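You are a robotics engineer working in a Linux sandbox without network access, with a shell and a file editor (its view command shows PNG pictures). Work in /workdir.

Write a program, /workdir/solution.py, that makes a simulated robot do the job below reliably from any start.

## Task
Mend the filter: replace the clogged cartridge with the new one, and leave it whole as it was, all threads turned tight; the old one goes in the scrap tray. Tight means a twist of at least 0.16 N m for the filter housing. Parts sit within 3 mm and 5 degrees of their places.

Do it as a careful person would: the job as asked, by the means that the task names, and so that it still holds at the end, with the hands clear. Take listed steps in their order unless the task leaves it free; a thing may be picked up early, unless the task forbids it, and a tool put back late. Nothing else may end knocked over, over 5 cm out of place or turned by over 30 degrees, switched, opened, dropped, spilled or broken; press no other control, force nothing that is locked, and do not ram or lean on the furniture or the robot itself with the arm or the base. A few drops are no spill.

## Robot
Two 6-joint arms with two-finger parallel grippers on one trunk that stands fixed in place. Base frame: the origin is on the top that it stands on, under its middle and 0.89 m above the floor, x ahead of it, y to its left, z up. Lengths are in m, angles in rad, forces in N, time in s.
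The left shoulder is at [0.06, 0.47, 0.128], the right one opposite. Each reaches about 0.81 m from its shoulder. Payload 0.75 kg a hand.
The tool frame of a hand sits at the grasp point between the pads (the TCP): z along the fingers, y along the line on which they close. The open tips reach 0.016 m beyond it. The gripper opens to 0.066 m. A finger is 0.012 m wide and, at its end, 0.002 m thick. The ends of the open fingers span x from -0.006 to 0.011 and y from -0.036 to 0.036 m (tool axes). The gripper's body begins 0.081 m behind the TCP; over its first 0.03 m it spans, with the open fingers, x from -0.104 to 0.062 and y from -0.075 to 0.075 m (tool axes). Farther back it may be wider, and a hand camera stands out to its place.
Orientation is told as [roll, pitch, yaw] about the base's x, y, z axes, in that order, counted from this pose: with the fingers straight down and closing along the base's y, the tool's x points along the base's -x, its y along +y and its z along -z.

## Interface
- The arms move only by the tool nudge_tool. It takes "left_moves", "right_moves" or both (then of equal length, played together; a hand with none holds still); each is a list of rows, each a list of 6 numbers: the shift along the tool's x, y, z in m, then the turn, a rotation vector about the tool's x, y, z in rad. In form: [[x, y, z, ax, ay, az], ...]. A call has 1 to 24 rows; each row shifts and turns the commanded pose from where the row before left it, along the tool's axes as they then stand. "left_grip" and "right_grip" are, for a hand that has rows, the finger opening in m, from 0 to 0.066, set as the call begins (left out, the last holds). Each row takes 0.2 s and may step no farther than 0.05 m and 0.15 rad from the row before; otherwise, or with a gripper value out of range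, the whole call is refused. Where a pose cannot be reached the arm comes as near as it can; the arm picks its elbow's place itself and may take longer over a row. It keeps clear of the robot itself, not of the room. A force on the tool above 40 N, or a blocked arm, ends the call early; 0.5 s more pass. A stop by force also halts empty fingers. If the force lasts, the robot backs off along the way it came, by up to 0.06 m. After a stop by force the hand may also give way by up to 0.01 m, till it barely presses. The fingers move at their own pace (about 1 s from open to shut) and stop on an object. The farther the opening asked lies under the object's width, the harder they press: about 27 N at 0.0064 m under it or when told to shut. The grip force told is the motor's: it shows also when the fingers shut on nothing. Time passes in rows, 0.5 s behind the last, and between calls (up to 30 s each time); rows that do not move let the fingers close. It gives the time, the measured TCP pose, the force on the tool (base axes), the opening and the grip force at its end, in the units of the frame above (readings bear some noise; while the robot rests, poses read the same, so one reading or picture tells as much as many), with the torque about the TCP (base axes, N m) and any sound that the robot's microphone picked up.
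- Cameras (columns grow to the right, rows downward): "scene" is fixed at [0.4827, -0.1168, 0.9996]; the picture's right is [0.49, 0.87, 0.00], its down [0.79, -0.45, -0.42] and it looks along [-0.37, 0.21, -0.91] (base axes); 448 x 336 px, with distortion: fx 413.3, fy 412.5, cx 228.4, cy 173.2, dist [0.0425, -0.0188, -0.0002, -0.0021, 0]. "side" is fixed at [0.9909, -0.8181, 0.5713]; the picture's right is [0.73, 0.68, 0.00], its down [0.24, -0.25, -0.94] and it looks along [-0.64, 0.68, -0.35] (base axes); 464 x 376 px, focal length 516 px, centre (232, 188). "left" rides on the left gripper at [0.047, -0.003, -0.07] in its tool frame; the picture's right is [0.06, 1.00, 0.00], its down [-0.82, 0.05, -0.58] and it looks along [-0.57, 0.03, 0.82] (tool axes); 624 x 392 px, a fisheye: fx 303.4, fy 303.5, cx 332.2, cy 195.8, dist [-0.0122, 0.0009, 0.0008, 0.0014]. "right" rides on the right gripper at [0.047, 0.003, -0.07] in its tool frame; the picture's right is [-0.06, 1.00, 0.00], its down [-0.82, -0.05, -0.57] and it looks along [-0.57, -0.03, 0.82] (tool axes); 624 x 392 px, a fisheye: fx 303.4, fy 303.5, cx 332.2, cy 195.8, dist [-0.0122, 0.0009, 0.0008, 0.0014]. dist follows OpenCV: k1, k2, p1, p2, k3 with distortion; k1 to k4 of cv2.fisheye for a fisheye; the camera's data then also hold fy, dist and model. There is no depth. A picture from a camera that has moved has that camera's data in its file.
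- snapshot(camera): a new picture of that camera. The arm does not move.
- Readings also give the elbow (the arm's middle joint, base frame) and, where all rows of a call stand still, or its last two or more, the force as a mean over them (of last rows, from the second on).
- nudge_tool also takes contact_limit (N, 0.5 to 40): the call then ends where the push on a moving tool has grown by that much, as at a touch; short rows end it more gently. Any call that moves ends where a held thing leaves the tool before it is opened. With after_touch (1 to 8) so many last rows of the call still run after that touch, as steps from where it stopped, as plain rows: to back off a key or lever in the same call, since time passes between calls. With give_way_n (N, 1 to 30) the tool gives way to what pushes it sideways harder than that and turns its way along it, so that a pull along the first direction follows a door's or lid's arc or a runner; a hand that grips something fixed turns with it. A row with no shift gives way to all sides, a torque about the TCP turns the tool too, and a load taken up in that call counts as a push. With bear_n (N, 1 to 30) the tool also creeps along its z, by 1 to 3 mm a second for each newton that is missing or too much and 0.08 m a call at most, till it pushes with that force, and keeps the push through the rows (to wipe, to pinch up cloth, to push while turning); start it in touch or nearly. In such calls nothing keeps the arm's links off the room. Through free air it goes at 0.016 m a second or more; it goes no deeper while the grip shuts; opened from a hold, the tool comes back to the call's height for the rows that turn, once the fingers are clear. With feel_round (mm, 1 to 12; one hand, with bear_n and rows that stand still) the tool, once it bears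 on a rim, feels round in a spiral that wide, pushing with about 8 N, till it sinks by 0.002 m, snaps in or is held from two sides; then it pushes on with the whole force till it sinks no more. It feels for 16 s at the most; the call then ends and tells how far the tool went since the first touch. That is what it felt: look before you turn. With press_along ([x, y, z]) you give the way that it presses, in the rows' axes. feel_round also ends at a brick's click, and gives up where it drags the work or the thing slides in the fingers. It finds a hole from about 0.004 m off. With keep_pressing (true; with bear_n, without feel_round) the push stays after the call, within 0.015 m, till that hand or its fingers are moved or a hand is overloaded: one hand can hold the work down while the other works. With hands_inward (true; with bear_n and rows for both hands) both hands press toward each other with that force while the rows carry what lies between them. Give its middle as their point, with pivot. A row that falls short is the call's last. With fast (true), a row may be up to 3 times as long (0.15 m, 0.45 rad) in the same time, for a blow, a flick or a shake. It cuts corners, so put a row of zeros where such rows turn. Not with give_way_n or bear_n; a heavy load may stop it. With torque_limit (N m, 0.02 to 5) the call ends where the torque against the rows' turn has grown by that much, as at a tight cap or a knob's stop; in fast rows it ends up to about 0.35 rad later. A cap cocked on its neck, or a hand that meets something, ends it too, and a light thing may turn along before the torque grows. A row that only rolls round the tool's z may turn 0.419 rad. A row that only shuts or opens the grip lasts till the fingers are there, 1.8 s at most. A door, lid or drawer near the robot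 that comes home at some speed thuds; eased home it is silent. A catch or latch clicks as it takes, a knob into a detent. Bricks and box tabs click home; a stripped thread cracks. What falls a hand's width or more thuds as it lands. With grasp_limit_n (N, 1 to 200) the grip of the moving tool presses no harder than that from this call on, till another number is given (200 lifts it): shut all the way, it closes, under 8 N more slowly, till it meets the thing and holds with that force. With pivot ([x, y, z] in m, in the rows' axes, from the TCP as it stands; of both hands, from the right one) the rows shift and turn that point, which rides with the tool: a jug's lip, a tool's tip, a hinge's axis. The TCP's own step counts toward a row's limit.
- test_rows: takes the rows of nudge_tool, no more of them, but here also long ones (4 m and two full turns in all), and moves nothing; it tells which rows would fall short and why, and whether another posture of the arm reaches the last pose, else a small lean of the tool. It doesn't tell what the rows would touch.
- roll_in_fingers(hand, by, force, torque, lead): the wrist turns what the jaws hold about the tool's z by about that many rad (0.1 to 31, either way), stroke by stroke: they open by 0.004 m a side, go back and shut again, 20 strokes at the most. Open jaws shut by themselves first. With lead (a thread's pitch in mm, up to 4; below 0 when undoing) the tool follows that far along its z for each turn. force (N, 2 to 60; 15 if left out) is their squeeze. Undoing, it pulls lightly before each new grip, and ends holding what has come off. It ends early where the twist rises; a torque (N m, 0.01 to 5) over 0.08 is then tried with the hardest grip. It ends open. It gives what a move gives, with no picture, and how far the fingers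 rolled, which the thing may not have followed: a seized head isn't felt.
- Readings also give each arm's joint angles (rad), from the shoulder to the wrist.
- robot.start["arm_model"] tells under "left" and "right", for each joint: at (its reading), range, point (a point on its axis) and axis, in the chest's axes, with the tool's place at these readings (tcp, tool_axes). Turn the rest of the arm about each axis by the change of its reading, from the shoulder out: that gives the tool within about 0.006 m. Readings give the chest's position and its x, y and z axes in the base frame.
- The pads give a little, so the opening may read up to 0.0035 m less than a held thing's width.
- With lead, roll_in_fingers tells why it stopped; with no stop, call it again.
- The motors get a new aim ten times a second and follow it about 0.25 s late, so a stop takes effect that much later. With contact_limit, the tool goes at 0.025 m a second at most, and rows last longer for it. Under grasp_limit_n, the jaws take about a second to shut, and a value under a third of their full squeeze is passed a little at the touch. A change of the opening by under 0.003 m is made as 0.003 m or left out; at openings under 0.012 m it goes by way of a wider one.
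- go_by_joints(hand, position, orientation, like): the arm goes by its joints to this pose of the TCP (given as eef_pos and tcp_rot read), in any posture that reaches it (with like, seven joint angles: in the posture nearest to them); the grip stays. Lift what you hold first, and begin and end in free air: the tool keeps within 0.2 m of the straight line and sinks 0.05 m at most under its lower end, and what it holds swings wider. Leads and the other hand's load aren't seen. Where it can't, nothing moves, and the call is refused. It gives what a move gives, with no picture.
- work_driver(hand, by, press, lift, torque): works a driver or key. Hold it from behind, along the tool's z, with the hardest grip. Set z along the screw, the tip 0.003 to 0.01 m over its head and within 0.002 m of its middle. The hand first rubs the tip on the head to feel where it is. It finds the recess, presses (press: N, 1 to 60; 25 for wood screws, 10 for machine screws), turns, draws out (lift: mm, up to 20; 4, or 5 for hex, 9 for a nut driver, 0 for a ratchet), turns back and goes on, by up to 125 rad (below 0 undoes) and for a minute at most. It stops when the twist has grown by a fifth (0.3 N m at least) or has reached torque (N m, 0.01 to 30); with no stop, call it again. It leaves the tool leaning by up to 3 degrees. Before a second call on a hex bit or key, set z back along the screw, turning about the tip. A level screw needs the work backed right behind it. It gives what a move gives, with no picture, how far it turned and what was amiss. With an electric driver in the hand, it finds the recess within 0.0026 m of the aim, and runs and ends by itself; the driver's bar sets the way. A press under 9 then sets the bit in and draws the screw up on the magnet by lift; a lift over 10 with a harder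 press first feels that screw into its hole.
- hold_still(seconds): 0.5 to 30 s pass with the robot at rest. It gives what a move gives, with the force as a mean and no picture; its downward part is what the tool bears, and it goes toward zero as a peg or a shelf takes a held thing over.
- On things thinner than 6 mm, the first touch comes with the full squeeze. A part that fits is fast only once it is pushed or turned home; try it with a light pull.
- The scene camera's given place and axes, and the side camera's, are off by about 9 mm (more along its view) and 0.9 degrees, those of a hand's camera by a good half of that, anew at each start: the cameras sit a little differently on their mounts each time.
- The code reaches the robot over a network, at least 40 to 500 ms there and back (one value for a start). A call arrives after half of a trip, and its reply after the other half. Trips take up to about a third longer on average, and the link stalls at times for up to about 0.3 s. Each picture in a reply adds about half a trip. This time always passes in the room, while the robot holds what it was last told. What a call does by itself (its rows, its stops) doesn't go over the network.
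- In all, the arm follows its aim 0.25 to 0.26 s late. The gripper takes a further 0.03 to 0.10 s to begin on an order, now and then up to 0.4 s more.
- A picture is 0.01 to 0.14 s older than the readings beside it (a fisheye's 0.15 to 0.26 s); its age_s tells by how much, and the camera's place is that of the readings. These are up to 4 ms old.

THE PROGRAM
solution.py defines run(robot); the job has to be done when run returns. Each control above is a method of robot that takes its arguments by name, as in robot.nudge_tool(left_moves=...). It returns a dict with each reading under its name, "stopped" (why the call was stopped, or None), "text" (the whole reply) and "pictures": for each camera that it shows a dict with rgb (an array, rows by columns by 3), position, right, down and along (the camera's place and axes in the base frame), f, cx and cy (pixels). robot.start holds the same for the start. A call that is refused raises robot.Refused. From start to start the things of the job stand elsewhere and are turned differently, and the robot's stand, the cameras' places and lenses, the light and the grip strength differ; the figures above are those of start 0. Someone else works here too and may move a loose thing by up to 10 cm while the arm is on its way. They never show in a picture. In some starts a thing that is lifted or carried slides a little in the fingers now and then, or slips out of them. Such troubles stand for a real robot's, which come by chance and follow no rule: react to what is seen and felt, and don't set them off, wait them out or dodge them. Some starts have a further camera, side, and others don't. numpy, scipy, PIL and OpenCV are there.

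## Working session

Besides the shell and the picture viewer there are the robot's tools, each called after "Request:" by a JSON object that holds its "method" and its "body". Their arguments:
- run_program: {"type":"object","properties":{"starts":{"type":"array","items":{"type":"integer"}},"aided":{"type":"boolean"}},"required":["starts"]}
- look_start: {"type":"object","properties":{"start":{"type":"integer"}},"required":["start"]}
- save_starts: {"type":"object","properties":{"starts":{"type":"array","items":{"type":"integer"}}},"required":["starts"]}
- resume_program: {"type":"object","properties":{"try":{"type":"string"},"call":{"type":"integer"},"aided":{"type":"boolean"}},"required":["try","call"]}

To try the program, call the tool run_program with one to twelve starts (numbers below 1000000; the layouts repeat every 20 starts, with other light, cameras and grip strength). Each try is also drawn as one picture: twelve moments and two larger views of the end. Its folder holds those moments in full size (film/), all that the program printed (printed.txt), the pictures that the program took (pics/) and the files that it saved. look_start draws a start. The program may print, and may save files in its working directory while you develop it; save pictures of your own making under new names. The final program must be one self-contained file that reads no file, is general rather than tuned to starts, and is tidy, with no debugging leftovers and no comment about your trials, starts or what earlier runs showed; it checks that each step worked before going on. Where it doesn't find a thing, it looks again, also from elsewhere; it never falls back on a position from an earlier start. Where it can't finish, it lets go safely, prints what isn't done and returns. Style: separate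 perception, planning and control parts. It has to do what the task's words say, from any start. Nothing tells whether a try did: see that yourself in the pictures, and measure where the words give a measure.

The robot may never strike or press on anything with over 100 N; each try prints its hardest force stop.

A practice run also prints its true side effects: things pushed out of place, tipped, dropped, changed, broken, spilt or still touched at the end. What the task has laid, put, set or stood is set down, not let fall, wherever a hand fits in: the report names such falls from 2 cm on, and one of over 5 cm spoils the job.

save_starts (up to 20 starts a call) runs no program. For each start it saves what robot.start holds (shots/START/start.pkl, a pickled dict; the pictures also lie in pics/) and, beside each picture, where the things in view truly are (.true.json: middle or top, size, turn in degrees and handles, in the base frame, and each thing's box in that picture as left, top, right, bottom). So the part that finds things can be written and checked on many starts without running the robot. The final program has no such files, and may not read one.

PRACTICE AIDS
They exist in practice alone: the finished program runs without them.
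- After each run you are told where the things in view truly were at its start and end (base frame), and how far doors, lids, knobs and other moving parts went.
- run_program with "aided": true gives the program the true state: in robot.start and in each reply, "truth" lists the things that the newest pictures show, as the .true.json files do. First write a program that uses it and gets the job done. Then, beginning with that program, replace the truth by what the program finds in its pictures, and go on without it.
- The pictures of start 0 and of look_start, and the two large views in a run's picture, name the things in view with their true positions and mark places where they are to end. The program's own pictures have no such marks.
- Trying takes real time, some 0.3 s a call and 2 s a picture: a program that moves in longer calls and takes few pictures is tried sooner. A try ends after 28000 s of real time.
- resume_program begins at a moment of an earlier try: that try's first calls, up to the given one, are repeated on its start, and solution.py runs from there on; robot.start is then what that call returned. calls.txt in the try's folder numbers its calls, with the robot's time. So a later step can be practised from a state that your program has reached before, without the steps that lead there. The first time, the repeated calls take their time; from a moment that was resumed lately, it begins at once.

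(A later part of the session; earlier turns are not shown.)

```bash
cd /workdir; cat src/a_head.py src/b_see.py
```

```text
"""Replace the clogged cartridge of a counter-top water filter.

The file has four parts: geometry, perception (from pictures to places), control (from places to
robot calls) and planning (the steps of the job). Lengths are in metres, angles in radians.
"""
from contextlib import suppress
from dataclasses import dataclass, replace

import cv2
import numpy as np
from scipy.optimize import least_squares
from scipy.spatial.transform import Rotation

# ================================================================ geometry

UP = np.array([0.0, 0.0, 1.0])
FINGERS_DOWN = np.diag([-1.0, 1.0, -1.0])


def unit(vector):
    return np.asarray(vector, float) / np.linalg.norm(vector, axis=-1, keepdims=True)


def turn(vector):
    return cv2.Rodrigues(np.array(vector, float))[0]


def turn_vector(matrix):
    return Rotation.from_matrix(matrix).as_rotvec()


def heading(yaw):
    return np.array([np.cos(yaw), np.sin(yaw), 0.0])


def at_height(point, z):
    return np.array([point[0], point[1], z])


def level_distance(a, b):
    return np.linalg.norm(np.asarray(a)[..., :2] - np.asarray(b)[..., :2], axis=-1)


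def tool_axes(yaw, lean=0.0):
    """Fingers down with the camera behind them as seen along yaw; a lean points them ahead."""
    return turn(yaw * UP) @ turn([0, -lean, 0]) @ FINGERS_DOWN


def grid(centre, reach, step):
    """A level square of points round centre, as an array of rows by columns by 3."""
    ticks = np.arange(-round(reach / step), round(reach / step) + 1) * step
    x, y = np.meshgrid(ticks, ticks, indexing="ij")
    return np.stack([x, y, 0 * x], -1) + centre


@dataclass(frozen=True)
class Pose:
    """Where a round part is: the middle of its top and its axis. From a picture also the turn of its
    flutes and the share of its edges that were found."""
    top: np.ndarray
    axis: np.ndarray
    spin: float = 0.0
    support: float = 0.0

    def below(self, depth):
        return self.top - depth * self.axis

    def out_of(self, pos, rot):
        """This pose, given in the frame (pos, rot), told in the outer frame."""
        return replace(self, top=pos + rot @ self.top, axis=rot @ self.axis)

    def into(self, pos, rot):
        return replace(self, top=(self.top - pos) @ rot, axis=self.axis @ rot)


# ============================================================== perception

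CHANNELS = {
    "dark": lambda r, g, b: -100 * np.log(r + g + b + 60),
    "blue": lambda r, g, b: b - r,
    "brown": lambda r, g, b: 0.4 * r + 0.6 * g - b,
}
BLEED = {"dark": 0.55, "blue": 0.4, "brown": 0.3}  # pixels by which blur eats into the darker side of an edge


class View:
    """A picture with the place and axes (rows: right, down, along) of its camera."""

    def __init__(self, picture, origin=None, axes=None):
        self.picture = picture
        self.rgb = cv2.GaussianBlur(np.asarray(picture["rgb"], np.float32), (0, 0), 0.7)
        self.origin = np.array(picture["position"] if origin is None else origin, float)
        self.axes = np.array([picture[k] for k in ("right", "down", "along")] if axes is None else axes, float)
        self.layers = {name: mix(*cv2.split(self.rgb)) for name, mix in CHANNELS.items()}
        self.clear = np.zeros(self.rgb.shape[:2], np.float32)
        self.clear[2:-2, 2:-2] = 1

    def project(self, points):
        x, y, z = np.moveaxis((points - self.origin) @ self.axes.T, -1, 0)
        lens, k = self.picture, self.picture.get("dist")
        if lens.get("model") == "fisheye":
            radius = np.maximum(np.hypot(x, y), 1e-9)
            angle = np.arctan2(radius, z)
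            scale = angle * np.polyval([k[3], k[2], k[1], k[0], 1], np.minimum(angle, 1.4) ** 2) / radius
            x, y = x * scale, y * scale
        else:
            x, y = x / np.maximum(z, 1e-3), y / np.maximum(z, 1e-3)
            if k is not None:
                r2 = np.minimum(x * x + y * y, 1.5)
                scale = np.polyval([k[4], k[1], k[0], 1], r2)
                x, y = (x * scale + 2 * k[2] * x * y + k[3] * (r2 + 2 * x * x),
                        y * scale + k[2] * (r2 + 2 * y * y) + 2 * k[3] * x * y)
        return np.stack([lens["f"] * x + lens["cx"], lens.get("fy", lens["f"]) * y + lens["cy"]], -1)

    @staticmethod
    def sample(image, pixels):
        flat = np.float32(pixels).reshape(-1, 2)
        table = np.resize(flat, (len(flat) // 512 + 1, 512, 2))
        values = cv2.remap(image, table, None, cv2.INTER_LINEAR, borderMode=cv2.BORDER_REPLICATE)
        return values.reshape(-1, *image.shape[2:])[:len(flat)].reshape(pixels.shape[:-1] + image.shape[2:])

    def shows(self, pixels):
        return self.sample(self.clear, pixels) > 0.99

    def cover(self, polygon, margin):
        """Leave out the part of the picture inside a polygon of pixels, and a margin round it."""
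        polygon = np.int32(np.round(np.clip(polygon, -5000, 5000)))
        cv2.fillPoly(self.clear, [polygon], 0)
        cv2.polylines(self.clear, [polygon], True, 0, 2 * margin - 1)

    def edges(self, channel, sign, pixels, normals, reach):
        """Offsets along the normals to where the channel falls (sign 1), rises (-1) or changes (0) most
        steeply, and how steeply."""
        ticks = np.arange(-reach - 1, reach + 1.1, 0.5)
        profile = self.sample(self.layers[channel], pixels[:, None] + ticks[:, None] * normals[:, None])
        signed = profile[:, :-2] - profile[:, 2:]
        fall = sign * signed if sign else np.abs(signed)
        peaks = (fall[:, 1:-1] >= fall[:, :-2]) & (fall[:, 1:-1] > fall[:, 2:])
        ticks, rows = ticks[2:-2], np.arange(len(pixels))
        best = np.argmax(peaks * fall[:, 1:-1] * np.exp(-0.7 * (ticks / reach) ** 2), axis=1)
        before, peak, after = (fall[rows, best + i] for i in range(3))
        shift = 0.25 * (after - before) / np.maximum(2 * peak - before - after, 1e-3)
        bleed = BLEED[channel] * np.sign(signed[rows, best + 1])
        return ticks[best] + np.clip(shift, -0.25, 0.25) + bleed, peak * peaks[rows, best]


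# ---- round parts

@dataclass(frozen=True)
class Contour:
    """An edge of a round part at a depth under its top: the "near" or "far" arc of a circle, or the two
    "sides" from there down to end. The channel is higher inside than outside (sign 1), lower (-1) or either."""
    kind: str
    radius: float
    depth: float
    channel: str
    sign: int = 1
    end: float = 0.0
    flutes: float = 0.0


@dataclass(frozen=True)
class Shape:
    """A round part: its outer size, the contours of its head and those of its body, which show its lean."""
    name: str
    radius: float
    length: float
    head: tuple
    body: tuple = ()

    @property
    def contours(self):
        return self.head + self.body


FLUTES = 12
HOUSING = Shape("housing", 0.031, 0.136, (
    Contour("far", 0.0193, 0.0018, "dark", 0, flutes=0.0006),
    Contour("near", 0.0176, 0.0, "dark", -1, flutes=0.0006),
    Contour("sides", 0.0198, 0.005, "dark", end=0.019),
    Contour("near", 0.0193, 0.0222, "dark", flutes=0.0006),
    Contour("near", 0.0291, 0.0235, "dark", 0),
    Contour("near", 0.031, 0.0288, "dark", 0)), (
    Contour("sides", 0.031, 0.035, "dark", 0, end=0.13),))
NEW = Shape("new cartridge", 0.021, 0.105, (
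    Contour("far", 0.0207, 0.001, "blue"),
    Contour("near", 0.0205, 0.0075, "blue")), (
    Contour("near", 0.0205, 0.0903, "blue", -1),
    Contour("sides", 0.0205, 0.02, "blue", -1, end=0.088)))
OLD = Shape("clogged cartridge", 0.021, 0.105, (
    Contour("far", 0.0207, 0.001, "dark", 0),
    Contour("near", 0.0205, 0.0075, "brown", -1)), (
    Contour("near", 0.0205, 0.0903, "brown"),
    Contour("sides", 0.0205, 0.02, "brown", end=0.088)))
NECK = Shape("neck", 0.0275, 0.012, (
    Contour("far", 0.0275, 0.0, "blue"),
    Contour("near", 0.0275, 0.012, "blue")))


def trace(contour, pose, eye, count):
    """Points on a contour as seen from eye, and their outward directions. pose.top may hold many places."""
    sight = eye - pose.top
    toward = sight - (sight @ pose.axis)[..., None] * pose.axis + 1e-9
    grazing = np.arccos(np.minimum(contour.radius / np.linalg.norm(toward, axis=-1), 1))[..., None]
    share = (np.arange(count) + 0.5) / count
    depth = np.full(count, contour.depth)
    if contour.kind == "near":
        angle = grazing * (2 * share - 1) * 0.92
    elif contour.kind == "far":
        angle = np.pi + (np.pi - grazing) * (2 * share - 1) * 0.97
    else:
        angle = grazing * np.sign(share - 0.5)
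        depth = contour.depth + (contour.end - contour.depth) * (2 * share % 1)
    toward = unit(toward)[..., None, :]
    outward = np.cos(angle)[..., None] * toward + np.sin(angle)[..., None] * np.cross(pose.axis, toward)
    radius = contour.radius
    if contour.flutes and pose.spin:
        bearing = np.arctan2(outward[..., 1], outward[..., 0])
        radius = radius + contour.flutes * np.cos(FLUTES * (bearing - pose.spin))[..., None]
    return pose.top[..., None, :] - depth[:, None] * pose.axis + radius * outward, outward


def hide_part(view, shape, pose, depth=None):
    """Leave out what a part covers in the picture, down to a depth under its top."""
    rims = [trace(Contour(kind, shape.radius, d, ""), pose, view.origin, 20)[0]
            for kind in ("near", "far") for d in (0.0, depth or shape.length)]
    view.cover(cv2.convexHull(np.float32(view.project(np.concatenate(rims))))[:, 0], 2)


def contrast(view, contours, pose, slack):
    """How well the picture differs from just inside to just outside the contours, from -1 to 1."""
    total, seen = 0.0, 0.0
    for contour in contours:
        points, outward = trace(contour, pose, view.origin, 14)
        inner, outer = view.project(points - slack * outward), view.project(points + slack * outward)
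        layer, shown = view.layers[contour.channel], view.shows(outer)
        step = view.sample(layer, inner) - view.sample(layer, outer)
        step = contour.sign * step if contour.sign else np.abs(step)
        total += (step / (np.abs(step) + 25) * shown).sum(-1)
        seen += shown.sum(-1)
    return total / np.maximum(seen, 9 * len(contours))


def fit_contours(view, shape, pose, lean_doubt, height_doubt=0.02):
    """Move a pose till the shape's contours lie on edges of the picture."""
    sideways = np.linalg.svd(pose.axis[None])[2][1:]
    doubt = np.array([0.02, 0.02, height_doubt, lean_doubt, lean_doubt, 0.3])

    def posed(change):
        return Pose(pose.top + change[:3], unit(pose.axis + change[3:5] @ sideways), spin and spin + change[5])

    def traced(change):
        return np.stack([trace(contour, posed(change), view.origin, 48) for contour in shape.contours], 1)

    change, spin = np.zeros(6), 0.0
    for lap, reach in enumerate((4, 3, 3, 2, 2, 2)):
        points, outward = traced(change)
        pixels = view.project(points)
        along = np.array([pose.axis + 0 * out if contour.kind == "sides" else np.cross(pose.axis, out)
                          for contour, out in zip(shape.contours, outward)])
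        normals = unit((view.project(points + 1e-4 * along) - pixels)[..., ::-1] * [1, -1])
        outside = ((view.project(points + 1e-4 * outward) - pixels) * normals).sum(-1)
        normals *= np.sign(outside)[..., None]
        offsets, strength = np.hstack([view.edges(contour.channel, contour.sign, at, across, reach)
                                       for contour, at, across in zip(shape.contours, pixels, normals)])
        spacing = np.minimum(np.linalg.norm(np.gradient(pixels, axis=1), axis=-1) / 2, 1)
        shown = (spacing * view.shows(pixels)).ravel()
        trust = np.clip((strength - 2) / 8, 0, 1) * shown
        slopes = np.array([((view.project(traced(change + 1e-5 * e)[0]) - pixels) * normals).sum(-1).ravel() / 1e-5
                           for e in np.eye(6)])
        misses = offsets
        for _ in range(5):
            weighted = slopes * trust / (1 + (misses / (0.3 * reach)) ** 2) ** 2
            step = np.linalg.solve(weighted @ slopes.T + np.diag(doubt ** -2), weighted @ offsets - change / doubt ** 2)
            misses = offsets - step @ slopes
        change += step
        if lap == 1 and shape.contours[0].flutes:
            bearing = np.arctan2(outward[..., 1], outward[..., 0]).ravel()
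            fluted = np.repeat([contour.flutes for contour in shape.contours], 48)
            spin = np.angle(np.sum(fluted * trust * misses * np.exp(1j * FLUTES * bearing))) / FLUTES + 2 * np.pi
    agrees = (np.abs(misses) < 0.8) & (strength > 3)
    return replace(posed(change), support=(shown * agrees).sum() / max(shown.sum(), 14 * len(shape.contours)))


def best_places(scores, places, count, apart):
    """The places with the highest scores, no two of them closer than apart."""
    scores, places, chosen = scores.ravel().copy(), places.reshape(-1, 3), []
    for _ in range(count):
        chosen.append(places[np.argmax(scores)])
        scores[np.linalg.norm(places - chosen[-1], axis=-1) < apart] = -np.inf
    return chosen


def likely_tops(view, shape, guess, reach, count):
    places = grid(guess.top, reach, 0.002 if reach < 0.05 else 0.003)
    return best_places(contrast(view, shape.head, Pose(places, guess.axis), 0.003), places, count, 0.01)


def search(view, shape, guess, reach, lean_doubt, height_doubt=0.02):
    """The pose of the shape that fits the picture best, with its top within about reach of the guess."""
    leans = unit(grid(guess.axis, 1.5 * lean_doubt, 0.025).reshape(-1, 3))
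    poses = [fit_contours(view, shape, guess, lean_doubt, height_doubt)]
    for place in likely_tops(view, shape, guess, reach, 4):
        depths = 1 + np.linspace(-1, 1, 13) * min(0.15, height_doubt / np.linalg.norm(place - view.origin))
        near = view.origin + (grid(place, 0.004, 0.001) - view.origin) * depths[:, None, None, None]
        for top in best_places(contrast(view, shape.head, Pose(near, guess.axis), 0.001), near, 2, 0.01):
            poses.append(fit_contours(view, shape, Pose(top, guess.axis), lean_doubt, height_doubt))
            if shape.body and poses[-1].support < 0.75:
                axis = max(leans, key=lambda lean: contrast(view, shape.contours, Pose(top, lean), 0.0015))
                poses.append(fit_contours(view, shape, Pose(top, axis), lean_doubt, height_doubt))
        if max(pose.support for pose in poses) > 0.65:
            break
    return fit_contours(view, shape, max(poses, key=lambda pose: pose.support), lean_doubt, height_doubt)


def search_in_fingers(view, shape, pos, rot):
    """The pose that fits best for a part that has slid or tipped between the fingers of a tool at (pos, rot)."""
    tops = grid([0.0, 0.0, 0.0], 0.014, 0.001).reshape(-1, 3)[:, [0, 2, 1]] @ rot.T + pos
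    guesses = []
    for tilt in np.arange(-0.7, 0.71, 0.05):
        axis = rot @ [np.sin(tilt), 0, -np.cos(tilt)]
        scores = contrast(view, shape.contours, Pose(tops, axis), 0.001)
        guesses.append(Pose(tops[np.argmax(scores)], axis, support=scores.max()))
    guesses.sort(key=lambda guess: -guess.support)
    return max((fit_contours(view, shape, guess, 0.04, 0.004) for guess in guesses[:6]), key=lambda fit: fit.support)


# ---- the hand's own fingers

FINGER_OUTLINE = np.array([[0.012, 0.007, 0.0012], [0.0092, 0, 0.016], [-0.0012, 0, 0.016], [-0.0042, 0, -0.0036]])


def finger_outlines(gap):
    """Both fingertips as the hand's camera sees them, in tool axes: back, end and inner edge."""
    return np.array([(FINGER_OUTLINE + [0, gap / 2, 0]) * [1, side, 1] for side in (-1, 1)])


def hide_fingers(view, outlines):
    for back, corner, heel, inner in view.project(outlines):
        beyond = corner + unit(back - corner) * 600
        view.cover([beyond, corner, heel, heel + unit(inner - heel) * 600, beyond + [0, 600]], 3)


def seat_camera(view, gap):
    """Where the fingertips show that a hand's camera really sits: its place and axes, like the view's in
    tool axes, and how well the worst edges agree with them."""
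    corners = finger_outlines(gap)
    points = corners[:, :-1, None] + np.linspace(0.15, 0.85, 10)[:, None] * np.diff(corners, axis=1)[:, :, None]
    normals = unit(np.diff(view.project(corners), axis=1)[..., ::-1] * [1, -1]) * np.array([1, -1])[:, None, None]
    points, normals = points.reshape(-1, 3), np.repeat(normals.reshape(-1, 2), 10, axis=0)
    shifts = grid(np.zeros(3), 0.014, 0.001) + np.arange(-0.016, 0.017, 0.002)[:, None, None, None] * UP
    pixels, layer = view.project(points[::3] - shifts.reshape(-1, 1, 3)), view.layers["dark"]
    step = view.sample(layer, pixels - 3 * normals[::3]) - view.sample(layer, pixels + 3 * normals[::3])
    seat = np.r_[shifts.reshape(-1, 3)[np.argmax((step / (np.abs(step) + 25)).sum(-1))], 0, 0, 0]

    def seen_from(change):
        return view.project((points - view.origin - change[:3]) @ turn(change[3:]) + view.origin)

    def misses(change):
        return np.r_[((seen_from(change) - found) * normals).sum(-1) * (strength > 8), change[3:] * [200, 200, 40]]

    for reach in (5, 3, 2):
        pixels = seen_from(seat)
        offsets, strength = view.edges("dark", 1, pixels, normals, reach)
        found = pixels + offsets[:, None] * normals
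        seat = least_squares(misses, seat, loss="soft_l1", f_scale=0.7, x_scale=0.001).x
    agrees = (np.abs(misses(seat)[:-3]) < 1.2) & (strength > 8)
    return view.origin + seat[:3], view.axes @ turn(seat[3:]).T, np.sort(agrees.reshape(6, -1).mean(-1))[:2].mean()


# ---- the counter, seen from above

CELL = 0.004
COUNTER = grid([0.16, 0.0, 0.0], 0.48, CELL)[60:-60]
SCRAP_TRAY = ("red", (0.17, 0.13), 0.02)  # colour, size and mean height
SPARES_TRAY = ("blue", (0.16, 0.12), 0.006)


def from_above(view, height):
    """Masks over COUNTER, at a height, of what a picture shows there."""
    pixels = view.project(COUNTER + height * UP)
    rgb, shown = view.sample(view.rgb, pixels) + 5, view.shows(pixels)
    light = shown & (rgb.min(-1) > 0.65 * rgb.max(-1)) & (rgb.max(-1) > 90)
    rgb /= np.median(rgb[light], axis=0) if light.any() else 255
    r, g, b = cv2.split(rgb)
    level = cv2.GaussianBlur(np.log(g), (0, 0), 0.6)
    rough = np.abs(level - cv2.medianBlur(level, 5)) + np.hypot(*np.gradient(level))
    return {"shown": shown,
            "red": shown & (r > 1.8 * g) & (r > 0.25),
            "blue": shown & (b > 1.5 * r) & (b - r > 0.2),
            "bare": shown & (rgb.min(-1) > 0.72 * rgb.max(-1)) & (g > 0.55) & (rough < 0.06)}


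def find_tray(views, colour, size, height):
    """The middle of a tray's floor, or None where the pictures don't show enough of it."""
    votes = np.zeros(COUNTER.shape[:2], np.float32)
    for view in views:
        masks = from_above(view, height)
        votes += masks[colour] * 1.0 - masks["bare"]
    votes, patch, fits = np.clip(votes, -1, 1), grid(np.zeros(3), 0.13, CELL), []
    for yaw in np.arange(0, np.pi, 0.1):
        beyond = (np.abs(patch @ turn(yaw * UP))[..., :2] - np.array(size) / 2).max(-1)
        inside = np.float32(beyond < 0)
        scores = cv2.filter2D(votes, -1, inside / inside.sum(), borderType=cv2.BORDER_CONSTANT)
        fits.append((scores.max(), COUNTER.reshape(-1, 3)[np.argmax(scores)]))
    score, middle = max(fits, key=lambda fit: fit[0])
    return middle if score > 0.4 else None


def room_on_counter(views):
    """For each place of COUNTER, how far the pictures show bare counter all round it."""
    bare = np.any([from_above(view, 0.0)["bare"] for view in views], axis=0)
    return cv2.distanceTransform(np.pad(np.uint8(bare), 1), cv2.DIST_L2, 5)[1:-1, 1:-1] * CELL
```

```bash
cd /workdir; cat src/c_arm.py src/d_handle.py
```

```text
# ================================================================= control

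JOINTS = [0, 1, 3, 4, 5, 6]  # the readings hold a seventh joint that this arm doesn't have
SHOULDER, WRIST = 1, [3, 4]
PLAY = np.array([0.005, 0.009, 0.007, 0.0015, 0.0025, 0.004])  # how far friction lets a joint trail its aim
OFFSET_DOUBT = np.array([0.01, 0.012, 0.015, 0.035, 0.045, 0.03])  # how far a joint may lie from its reading
WRIST_LIMIT = 2.13
STILL = [0.0] * 6
OPEN = 0.066
GOOD_FIT = 0.45


class Trouble(Exception):
    """A step can't be finished."""


class Slipped(Trouble):
    """The held part has left the fingers."""


@dataclass(frozen=True)
class Sighting:
    """A part's pose in tool axes, and the joints' readings at which it was seen."""
    joints: np.ndarray
    pose: Pose


class Linkage:
    """Where an arm's joints put its tool, and back."""

    def __init__(self, model, chest):
        self.zero = np.array(model["at"])[JOINTS]
        self.axes = unit(np.array(model["axis"])[JOINTS])
        self.points = np.array(model["point"])[JOINTS] + chest
        self.tcp = np.array(model["tcp"]) + chest
        self.rot = turn(turn_vector(np.transpose(model["tool_axes"])))
        self.shoulder, elbow, wrist = self.points[[1, 2, 4]]
        self.stretch = 0.975 * (np.linalg.norm(elbow - self.shoulder) + np.linalg.norm(wrist - elbow))
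        self.hand = np.linalg.norm(self.tcp - wrist)

    def chain(self, joints):
        """The tool's place and axes, and how each joint shifts and turns it."""
        rot, shift, axes, points = np.eye(3), np.zeros(3), [], []
        for axis, point, angle in zip(self.axes, self.points, joints - self.zero):
            axes.append(rot @ axis)
            points.append(rot @ point + shift)
            step = turn(axes[-1] * angle)
            rot, shift = step @ rot, step @ (shift - points[-1]) + points[-1]
        tcp = rot @ self.tcp + shift
        return tcp, rot @ self.rot, np.vstack([np.cross(axes, tcp - points).T, np.transpose(axes)])

    def tool(self, joints):
        return self.chain(joints)[:2]

    def solve(self, pos, rot, joints):
        for _ in range(30):
            at, axes, slopes = self.chain(joints)
            step = np.linalg.lstsq(slopes, np.r_[pos - at, turn_vector(rot @ axes.T)], rcond=1e-3)[0]
            joints = joints + step / max(1, np.abs(step).max() / 0.3)
            if np.abs(step).max() < 0.002:
                break
        return joints

    def bearing(self, point):
        """The yaw that points from the shoulder to a place."""
        return np.arctan2(point[1] - self.shoulder[1], point[0] - self.shoulder[0])

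    def within_reach(self, pos, rot, joints):
        """The joints for a pose, with the fingers leaned outward as far as the arm needs to get there."""
        outward = turn(0.005 * np.cross(heading(self.bearing(pos)), UP))
        for _ in range(240):
            if np.linalg.norm(pos - self.hand * rot[:, 2] - self.shoulder) < self.stretch:
                joints = self.solve(pos, rot, joints)
                if joints[4] < WRIST_LIMIT:
                    return joints
            rot = outward @ rot
        raise Trouble("a place is out of reach")


class Arm:
    """One arm with its hand and camera. It learns from what the camera sees how far the joints lie from
    their readings, so all places given to it or told by it are true places in the base frame."""

    def __init__(self, robot, side):
        self.robot, self.side = robot, side
        self.linkage = Linkage(robot.start["arm_model"][side], np.array(robot.start["chest position"]))
        self.inward = -np.sign(self.linkage.shoulder[1])
        self.offsets, self.doubt = np.zeros(6), np.diag(OFFSET_DOUBT ** 2)
        self.joints = self.linkage.zero
        self.read(robot.start)
        self.aim, self.lags = self.joints, np.array([-PLAY, PLAY])
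        view, (pos, rot) = View(robot.start["pictures"][side]), self.pose()
        self.given_mount = self.mount = (view.origin - pos) @ rot, view.axes @ rot
        self.seating, self.drags = 0.5, []
        self.shape = self.held = None

    # ---- readings

    def read(self, reply):
        rot = Rotation.from_euler("xyz", reply[self.side + "_tcp_rot"]).as_matrix() @ FINGERS_DOWN
        joints = np.array(reply[self.side + "_joint angles"])[JOINTS]
        joints = self.linkage.solve(np.array(reply[self.side + "_eef_pos"]), rot, joints)
        self.doubt = self.doubt + np.diag(OFFSET_DOUBT ** 2) * 0.1 * np.abs(joints - self.joints)[:5].max()
        self.joints, self.gap = joints, reply[self.side + "_finger_gap"]
        self.torque = np.array(reply[self.side + "_ft_torque"]) @ rot[:, 2]

    def pose(self):
        return self.linkage.tool(self.joints + self.offsets)

    def load(self):
        """Where the held part is."""
        return self.held.out_of(*self.pose())

    def foot(self):
        """Where the held part's lower end is."""
        return self.load().below(self.shape.length)

    def doubts(self):
        """How far the tool's lean and its height may be off."""
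        slopes = self.linkage.chain(self.joints)[2]
        spread = np.sqrt(np.diag(slopes @ self.doubt @ slopes.T))
        return spread[3:5].max(), spread[2]

    # ---- moving

    def send(self, rows, grip=None, **options):
        """Play rows; tell why they were stopped, or None."""
        if grip is not None:
            options[self.side + "_grip"] = float(grip)
        for first in range(0, len(rows), 24):
            self.reply = self.robot.nudge_tool(**{self.side + "_moves": rows[first:first + 24]}, **options)
            self.read(self.reply)
            stopped = self.reply["stopped"] or ("out of reach" if "out of reach" in self.reply["text"] else None)
            if stopped:
                self.aim = self.joints
            if self.held and (self.gap < 0.03 or "left the tool" in str(stopped)):
                raise Slipped(f"the {self.shape.name} has slipped out of the fingers")
            if stopped:
                return stopped
        return None

    def follow(self, path, free=True, **options):
        """Take the joints' readings along a path, each joint led by the lag that it has in the way it goes.
        In free air the lags are learnt, and a stop is a trouble; else tell why it was stopped, or None."""
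        start, lag, ways, rows = self.joints, self.aim - self.joints, np.zeros(6, int), []
        at, along = self.linkage.tool(self.aim)
        for before, joints in zip([start] + path, path):
            ways = np.where(np.abs(joints - before) > 0.0008 / len(path), np.int32(np.sign(joints - before)), ways)
            self.aim = joints + np.choose(ways + 1, [self.lags[0], lag, self.lags[1]])
            to, turned = self.linkage.tool(self.aim)
            row = np.r_[(to - at) @ along, turn_vector(along.T @ turned)]
            parts = int(max(np.linalg.norm(row[:3]) / 0.048, np.linalg.norm(row[3:]) / 0.145)) + 1
            rows += [(row / parts).tolist()] * parts
            at, along = to, turned
        stopped = self.send(rows + [STILL] * 2, **options)
        if free and stopped:
            raise Trouble(f"the {self.side} arm was stopped: {stopped}")
        if free:
            self.learn_lags(ways, np.abs(self.joints - start)[:5].max())
        return stopped

    def learn_lags(self, ways, travel):
        for joint in np.flatnonzero(ways):
            way, lags = int(ways[joint] > 0), self.lags[:, joint]
            miss = self.aim[joint] - self.joints[joint] - lags[way]
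            lags[way] += 0.8 * miss
            width = (lags[way] - lags[1 - way] - miss * min(0.8, travel / 0.3)) * ways[joint]
            lags[1 - way] = lags[way] - ways[joint] * np.clip(width, PLAY[joint], 3 * PLAY[joint])

    def go(self, pos, rot, pace=0.035, **options):
        """Move the tool straight to a pose."""
        start, axes = self.pose()
        way, twist, path = pos - start, turn_vector(rot @ axes.T), [self.joints + self.offsets]
        count = int(np.ceil(1.5 * max(np.linalg.norm(way) / pace, np.linalg.norm(twist) / 0.09))) + 2
        for share in np.arange(1, count + 1) / count:
            share = share ** 2 * (3 - 2 * share)
            path.append(self.linkage.within_reach(start + share * way, turn(share * twist) @ axes, path[-1]))
        return self.follow([joints - self.offsets for joints in path[1:]], **options)

    def settle(self, pos, rot, within, pace=0.035):
        """Move the tool to a pose through free air, and again while it falls short."""
        for _ in range(3):
            self.go(pos, rot, pace)
            if np.linalg.norm(self.pose()[0] - pos) < within:
                return

    def swing(self, joints, angles, **options):
        """Turn some joints a little, while friction holds the others."""
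        step = np.zeros(6)
        step[joints] = angles
        count = int(np.abs(step).max() / 0.01) + 2
        return self.follow([self.joints + step * (i + 1) / count for i in range(count)], **options)

    def slopes(self, point):
        """How each joint shifts a point that rides with the tool."""
        pos, _, slopes = self.linkage.chain(self.joints + self.offsets)
        return slopes[:3] + np.cross(slopes[3:].T, point - pos).T

    def landing(self, point, height):
        """Where a point that rides with the tool comes to a height if only the shoulder turns."""
        arc = self.slopes(point)[:, SHOULDER]
        return point + arc * (height - point[2]) / arc[2]

    def trim(self, point, target, within):
        """Bring a point that rides with the tool over a target, with the wrist, which has the least play."""
        for _ in range(4):
            miss = (target - point())[:2]
            if np.linalg.norm(miss) < within:
                return
            self.swing(WRIST, np.clip(np.linalg.solve(self.slopes(point())[:2, WRIST], miss), -0.03, 0.03))

    def dip(self, point, height):
        """Lower a point that rides with the tool to a height or onto what is there, with the shoulder alone."""
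        self.swing(SHOULDER, (height - point[2]) / self.slopes(point)[2, SHOULDER], free=False)

    def roll(self, angle, pace=0.3):
        """Turn the tool about its own z; above 0 tightens."""
        count = int(abs(angle) / pace) + 1
        self.aim = self.aim + np.eye(6)[5] * angle * np.sign(self.linkage.axes[5] @ self.linkage.rot[:, 2])
        self.send([[0.0, 0.0, 0.0, 0.0, 0.0, angle / count]] * count + [STILL] * 2)
        if not self.held:
            self.drags.append(abs(self.torque))

    def twist(self):
        """How hard the hand tightens what it holds, without the wrist's own friction."""
        return -self.torque - np.median(self.drags)

    def grip(self, opening):
        self.shape = self.held = None
        self.send([STILL], opening)

    def carrying(self, top, yaw):
        """The tool's pose that holds its part upright with the top at a place."""
        rot = tool_axes(yaw)
        tilt = np.cross(rot @ self.held.axis, UP)
        rot = turn(unit(tilt + 1e-9) * np.arcsin(np.linalg.norm(tilt))) @ rot
        return top - rot @ self.held.top, rot

    # ---- looking

    def look(self):
        """A new picture of the hand's camera, with the fingers left out."""
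        picture = self.robot.snapshot(camera=self.side)["pictures"][self.side]
        view, (origin, axes) = View(picture), self.given_mount
        rot = turn(turn_vector(view.axes.T @ axes))
        self.joints = self.linkage.solve(view.origin - rot @ origin, rot, self.joints)
        if self.seating < 0.8 and self.gap > 0.055:
            *mount, seating = seat_camera(View(picture, origin, axes), self.gap)
            if seating > self.seating:
                self.mount, self.seating = mount, seating
        pos, rot = self.pose()
        view = View(picture, pos + rot @ self.mount[0], self.mount[1] @ rot.T)
        hide_fingers(view, pos + finger_outlines(self.gap) @ rot.T)
        return view

    def sight(self, view, shape, top, reach, height_doubt=0.002):
        """Find a standing part within reach of where its top is expected in the newest view, or None."""
        lean_doubt, own_height_doubt = self.doubts()
        found = search(view, shape, Pose(top, UP), reach, lean_doubt + 0.01, own_height_doubt + height_doubt)
        return Sighting(self.joints, found.into(*self.pose())) if found.support > GOOD_FIT else None

    def place(self, sighting, height=None, offsets=None):
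        """Where a sighted part is; if its height is known, where the line of sight meets that."""
        pos, rot = self.linkage.tool(sighting.joints + (self.offsets if offsets is None else offsets))
        pose, eye = sighting.pose.out_of(pos, rot), pos + rot @ self.mount[0]
        if height is None:
            return pose
        return replace(pose, top=eye + (pose.top - eye) * (height - eye[2]) / (pose.top[2] - eye[2]))

    def learn(self, misfit, noise):
        """Change the joints' offsets so that misfit(offsets) shrinks, unless it is too great to believe."""
        miss = misfit(self.offsets)
        slopes = np.transpose([(misfit(self.offsets + 1e-4 * e) - miss) / 1e-4 for e in np.eye(6)])
        weight = np.linalg.inv(slopes @ self.doubt @ slopes.T + noise ** 2 * np.eye(len(miss)))
        if miss @ weight @ miss < 16:
            gain = self.doubt @ slopes.T @ weight
            self.offsets, self.doubt = self.offsets - gain @ miss, self.doubt - gain @ slopes @ self.doubt

    def learn_from(self, sighting, shape, height, earlier=None):
        """Learn from a part that stands upright, at a known height, and has not moved since an earlier sighting."""
        distance = np.linalg.norm(sighting.pose.top - self.mount[0])
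        if shape.body and sighting.pose.support > 0.65:
            self.learn(lambda offsets: self.place(sighting, None, offsets).axis[:2], 0.005 + 0.06 * distance)
        self.learn(lambda offsets: self.place(sighting, None, offsets).top[2:] - height, 0.2 * distance ** 2)
        if earlier:
            self.learn(lambda offsets: (self.place(sighting, height, offsets).top
                                        - self.place(earlier, height, offsets).top)[:2], 0.001)


# ============================================= planning: handling one part

PLATE_HEIGHT = 0.025
RIM_HEIGHT = 0.037
TRAY_FLOOR = 0.004
SPOUT_HEIGHT = 0.196
TRAVEL_HEIGHT = 0.25
TRUNK_ROOM = 0.125
VIEWPOINTS = ((-0.035, 0), (-0.11, 0), (-0.05, 0.08), (-0.05, -0.08), (0.04, 0))  # ahead and aside
VIEWPOINTS_PAST_LOAD = ((-0.045, 0.09), (-0.045, -0.09), (-0.12, 0.09), (-0.12, -0.09))


class Part:
    """What is known of a standing part: its pose, whether it surely stands upright with its top at that
    height, and an arm's last sighting of it there."""

    def __init__(self, shape, top):
        self.shape = shape
        self.move_to(top)

    def move_to(self, top, sure=True):
        self.top, self.axis, self.sure, self.sightings = np.array(top), UP, sure, {}


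def observe(arm, part, reach, view=None):
    """Look for a part near where it was; tell whether it was found."""
    height, earlier = part.top[2] if part.sure else None, part.sightings.get(arm.side)
    guess = arm.place(earlier, height).top if earlier else part.top
    sighting = arm.sight(view or arm.look(), part.shape, guess, reach, 0.002 if part.sure else 0.015)
    if sighting:
        if part.sure:
            arm.learn_from(sighting, part.shape, height, earlier)
        pose = arm.place(sighting, height)
        part.top, part.axis, part.sightings = pose.top, UP if part.sure else pose.axis, {arm.side: sighting}
    return bool(sighting)


def travel(arm, pos, rot):
    """Go to a pose over the tops of all things."""
    start, axes = arm.pose()
    if level_distance(start, pos) > 0.03 and start[2] < TRAVEL_HEIGHT - 0.02:
        arm.go(at_height(start, TRAVEL_HEIGHT), axes)
    arm.go(pos, rot)


def rest(arm):
    travel(arm, np.array([0.3, -0.42 * arm.inward, 0.33]), tool_axes(0))


def show_fingertips(arm, place):
    """Show the hand's camera its fingertips against the counter, from more sides if need be."""
    for back, yaw in ((0.04, 1.9), (0.04, 1.3), (0.12, 2.1), (0.12, 1.5), (0.04, 0.7), (0.12, 0.9)):
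        if arm.seating >= 0.8:
            return
        over = place - back * heading(arm.linkage.bearing(place))
        travel(arm, at_height(over, TRAVEL_HEIGHT), tool_axes(yaw * arm.inward))
        arm.look()


def spot(arm, part, yaw):
    """Find a part from above, past what the hand holds; where it isn't where it was, look all round."""
    around, level = part.top, arm.foot()[2] if arm.held else TRAVEL_HEIGHT
    for ahead, aside in VIEWPOINTS_PAST_LOAD if arm.held else VIEWPOINTS:
        over = at_height(around + ahead * heading(yaw) + aside * heading(yaw - arm.inward * np.pi / 2), level)
        if aside and level_distance(over, np.zeros(3)) < TRUNK_ROOM:
            continue
        if arm.held:
            carry(arm, over)
            view = check_load(arm)
        else:
            travel(arm, over, tool_axes(yaw))
            view = arm.look()
        if observe(arm, part, 0.04, view) or observe(arm, part, 0.14, view):
            return view
    raise Trouble(f"the {part.shape.name} can't be found")


def centre(arm, part, rot):
    """Bring the open fingers round the top of a part."""
    if np.linalg.norm(arm.pose()[0] - part.top) > 0.0025 or np.linalg.norm(arm.pose()[1] - rot) > 0.02:
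        arm.settle(part.top, rot, 0.0025, 0.02)
    arm.trim(lambda: arm.pose()[0], part.top, 0.001)


def straddle(arm, part, yaw, lean):
    """Go down on a part, looking on the way; tell whether it is between the fingers."""
    arm.go(part.top - 0.04 * tool_axes(yaw, 0.4)[:, 2], tool_axes(yaw, lean))
    if not observe(arm, part, 0.025):
        return False
    for _ in range(3):
        centre(arm, part, tool_axes(yaw, lean))
        if not observe(arm, part, 0.015):
            return False
        if level_distance(arm.pose()[0], part.top) < 0.0015 and abs(arm.pose()[0][2] - part.top[2]) < 0.003:
            break
    return True


def reach_for(arm, part, lean=0.0, yaw=None):
    """Find a part and get it between the fingers, turned to a yaw or else away from the shoulder."""
    def facing():
        return arm.linkage.bearing(part.top) if yaw is None else yaw
    if level_distance(arm.pose()[0], part.top) > 0.03 or not part.sightings:
        spot(arm, part, facing())
    if not straddle(arm, part, facing(), lean):
        part.sightings = {}
        raise Trouble(f"the {part.shape.name} is lost from view as the hand comes near")


def take(arm, part):
    """Shut the fingers on the part between them."""
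    held = Pose(part.top, part.axis).into(*arm.pose())
    arm.grip(0)
    arm.shape, arm.held = part.shape, Pose(held.top * [1, 0, 1], unit(held.axis * [1, 0, 1]))
    if not 0.034 < arm.gap < 0.045:
        raise Slipped(f"the fingers have missed the {part.shape.name}")


def comes_free(arm):
    """Pull the held part up a little; tell whether it follows."""
    pos, rot = arm.pose()
    arm.go(pos + 0.02 * UP, rot, 0.01, free=False)
    return arm.pose()[0][2] > pos[2] + 0.012


def check_load(arm):
    """See how the held part sits in the fingers, and return the view past it."""
    view = arm.look()
    found = search(view, arm.shape, arm.load(), 0.008, 0.03, 0.004)
    if found.support < 0.6:
        found = max(found, search_in_fingers(view, arm.shape, *arm.pose()), key=lambda pose: pose.support)
    if found.support > GOOD_FIT:
        arm.held = found.into(*arm.pose())
    hide_part(view, arm.shape, arm.load())
    return view


def carry(arm, place, within=0.02, pace=0.035):
    """Hold the part upright with its lower end at a place."""
    arm.settle(*arm.carrying(place + arm.shape.length * UP, arm.linkage.bearing(place)), within, pace)


def lower(arm, place, pace=0.005):
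    """Take the held part's lower end down to a place, or onto what is in the way; tell how far over it it is."""
    arm.go(*arm.carrying(place + arm.shape.length * UP, arm.linkage.bearing(place)), pace, free=False)
    return arm.foot()[2] - place[2]


def release(arm):
    arm.grip(OPEN)
    pos, rot = arm.pose()
    arm.go(pos + 0.04 * UP, rot, 0.02)


def set_down(arm, part, place):
    """Stand the held part on a place, and draw the hand back."""
    carry(arm, at_height(place, arm.foot()[2]))
    carry(arm, place + 0.04 * UP)
    check_load(arm)
    carry(arm, place + 0.012 * UP, 0.004, 0.015)
    if lower(arm, at_height(arm.foot(), place[2] - 0.005)) > 0.013:
        raise Trouble(f"the {part.shape.name} doesn't come to stand")
    part.move_to(at_height(arm.foot(), place[2] + part.shape.length))
    release(arm)
    if not observe(arm, part, 0.02):
        spot(arm, part, arm.linkage.bearing(part.top))


def let_go(arm, part):
    """Lower what the hand still holds till it stands, open the fingers and note where the part is to be sought."""
    while arm.gap > 0.03 and arm.foot()[2] > -0.005 and lower(arm, arm.foot() - 0.012 * UP) < 0.006:
        pass
    stayed = level_distance(arm.pose()[0], part.top) < 0.05
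    part.move_to(at_height(arm.pose()[0], part.top[2] if stayed else part.shape.length + 0.015), sure=False)
    release(arm)


def needed_lean(arm, pos):
    """How far the fingers have to lean outward to get to a place."""
    bearing = arm.linkage.bearing(pos)
    joints = arm.linkage.within_reach(pos, tool_axes(bearing), arm.joints)
    return np.arcsin(arm.linkage.tool(joints)[1][:, 2] @ heading(bearing))
```

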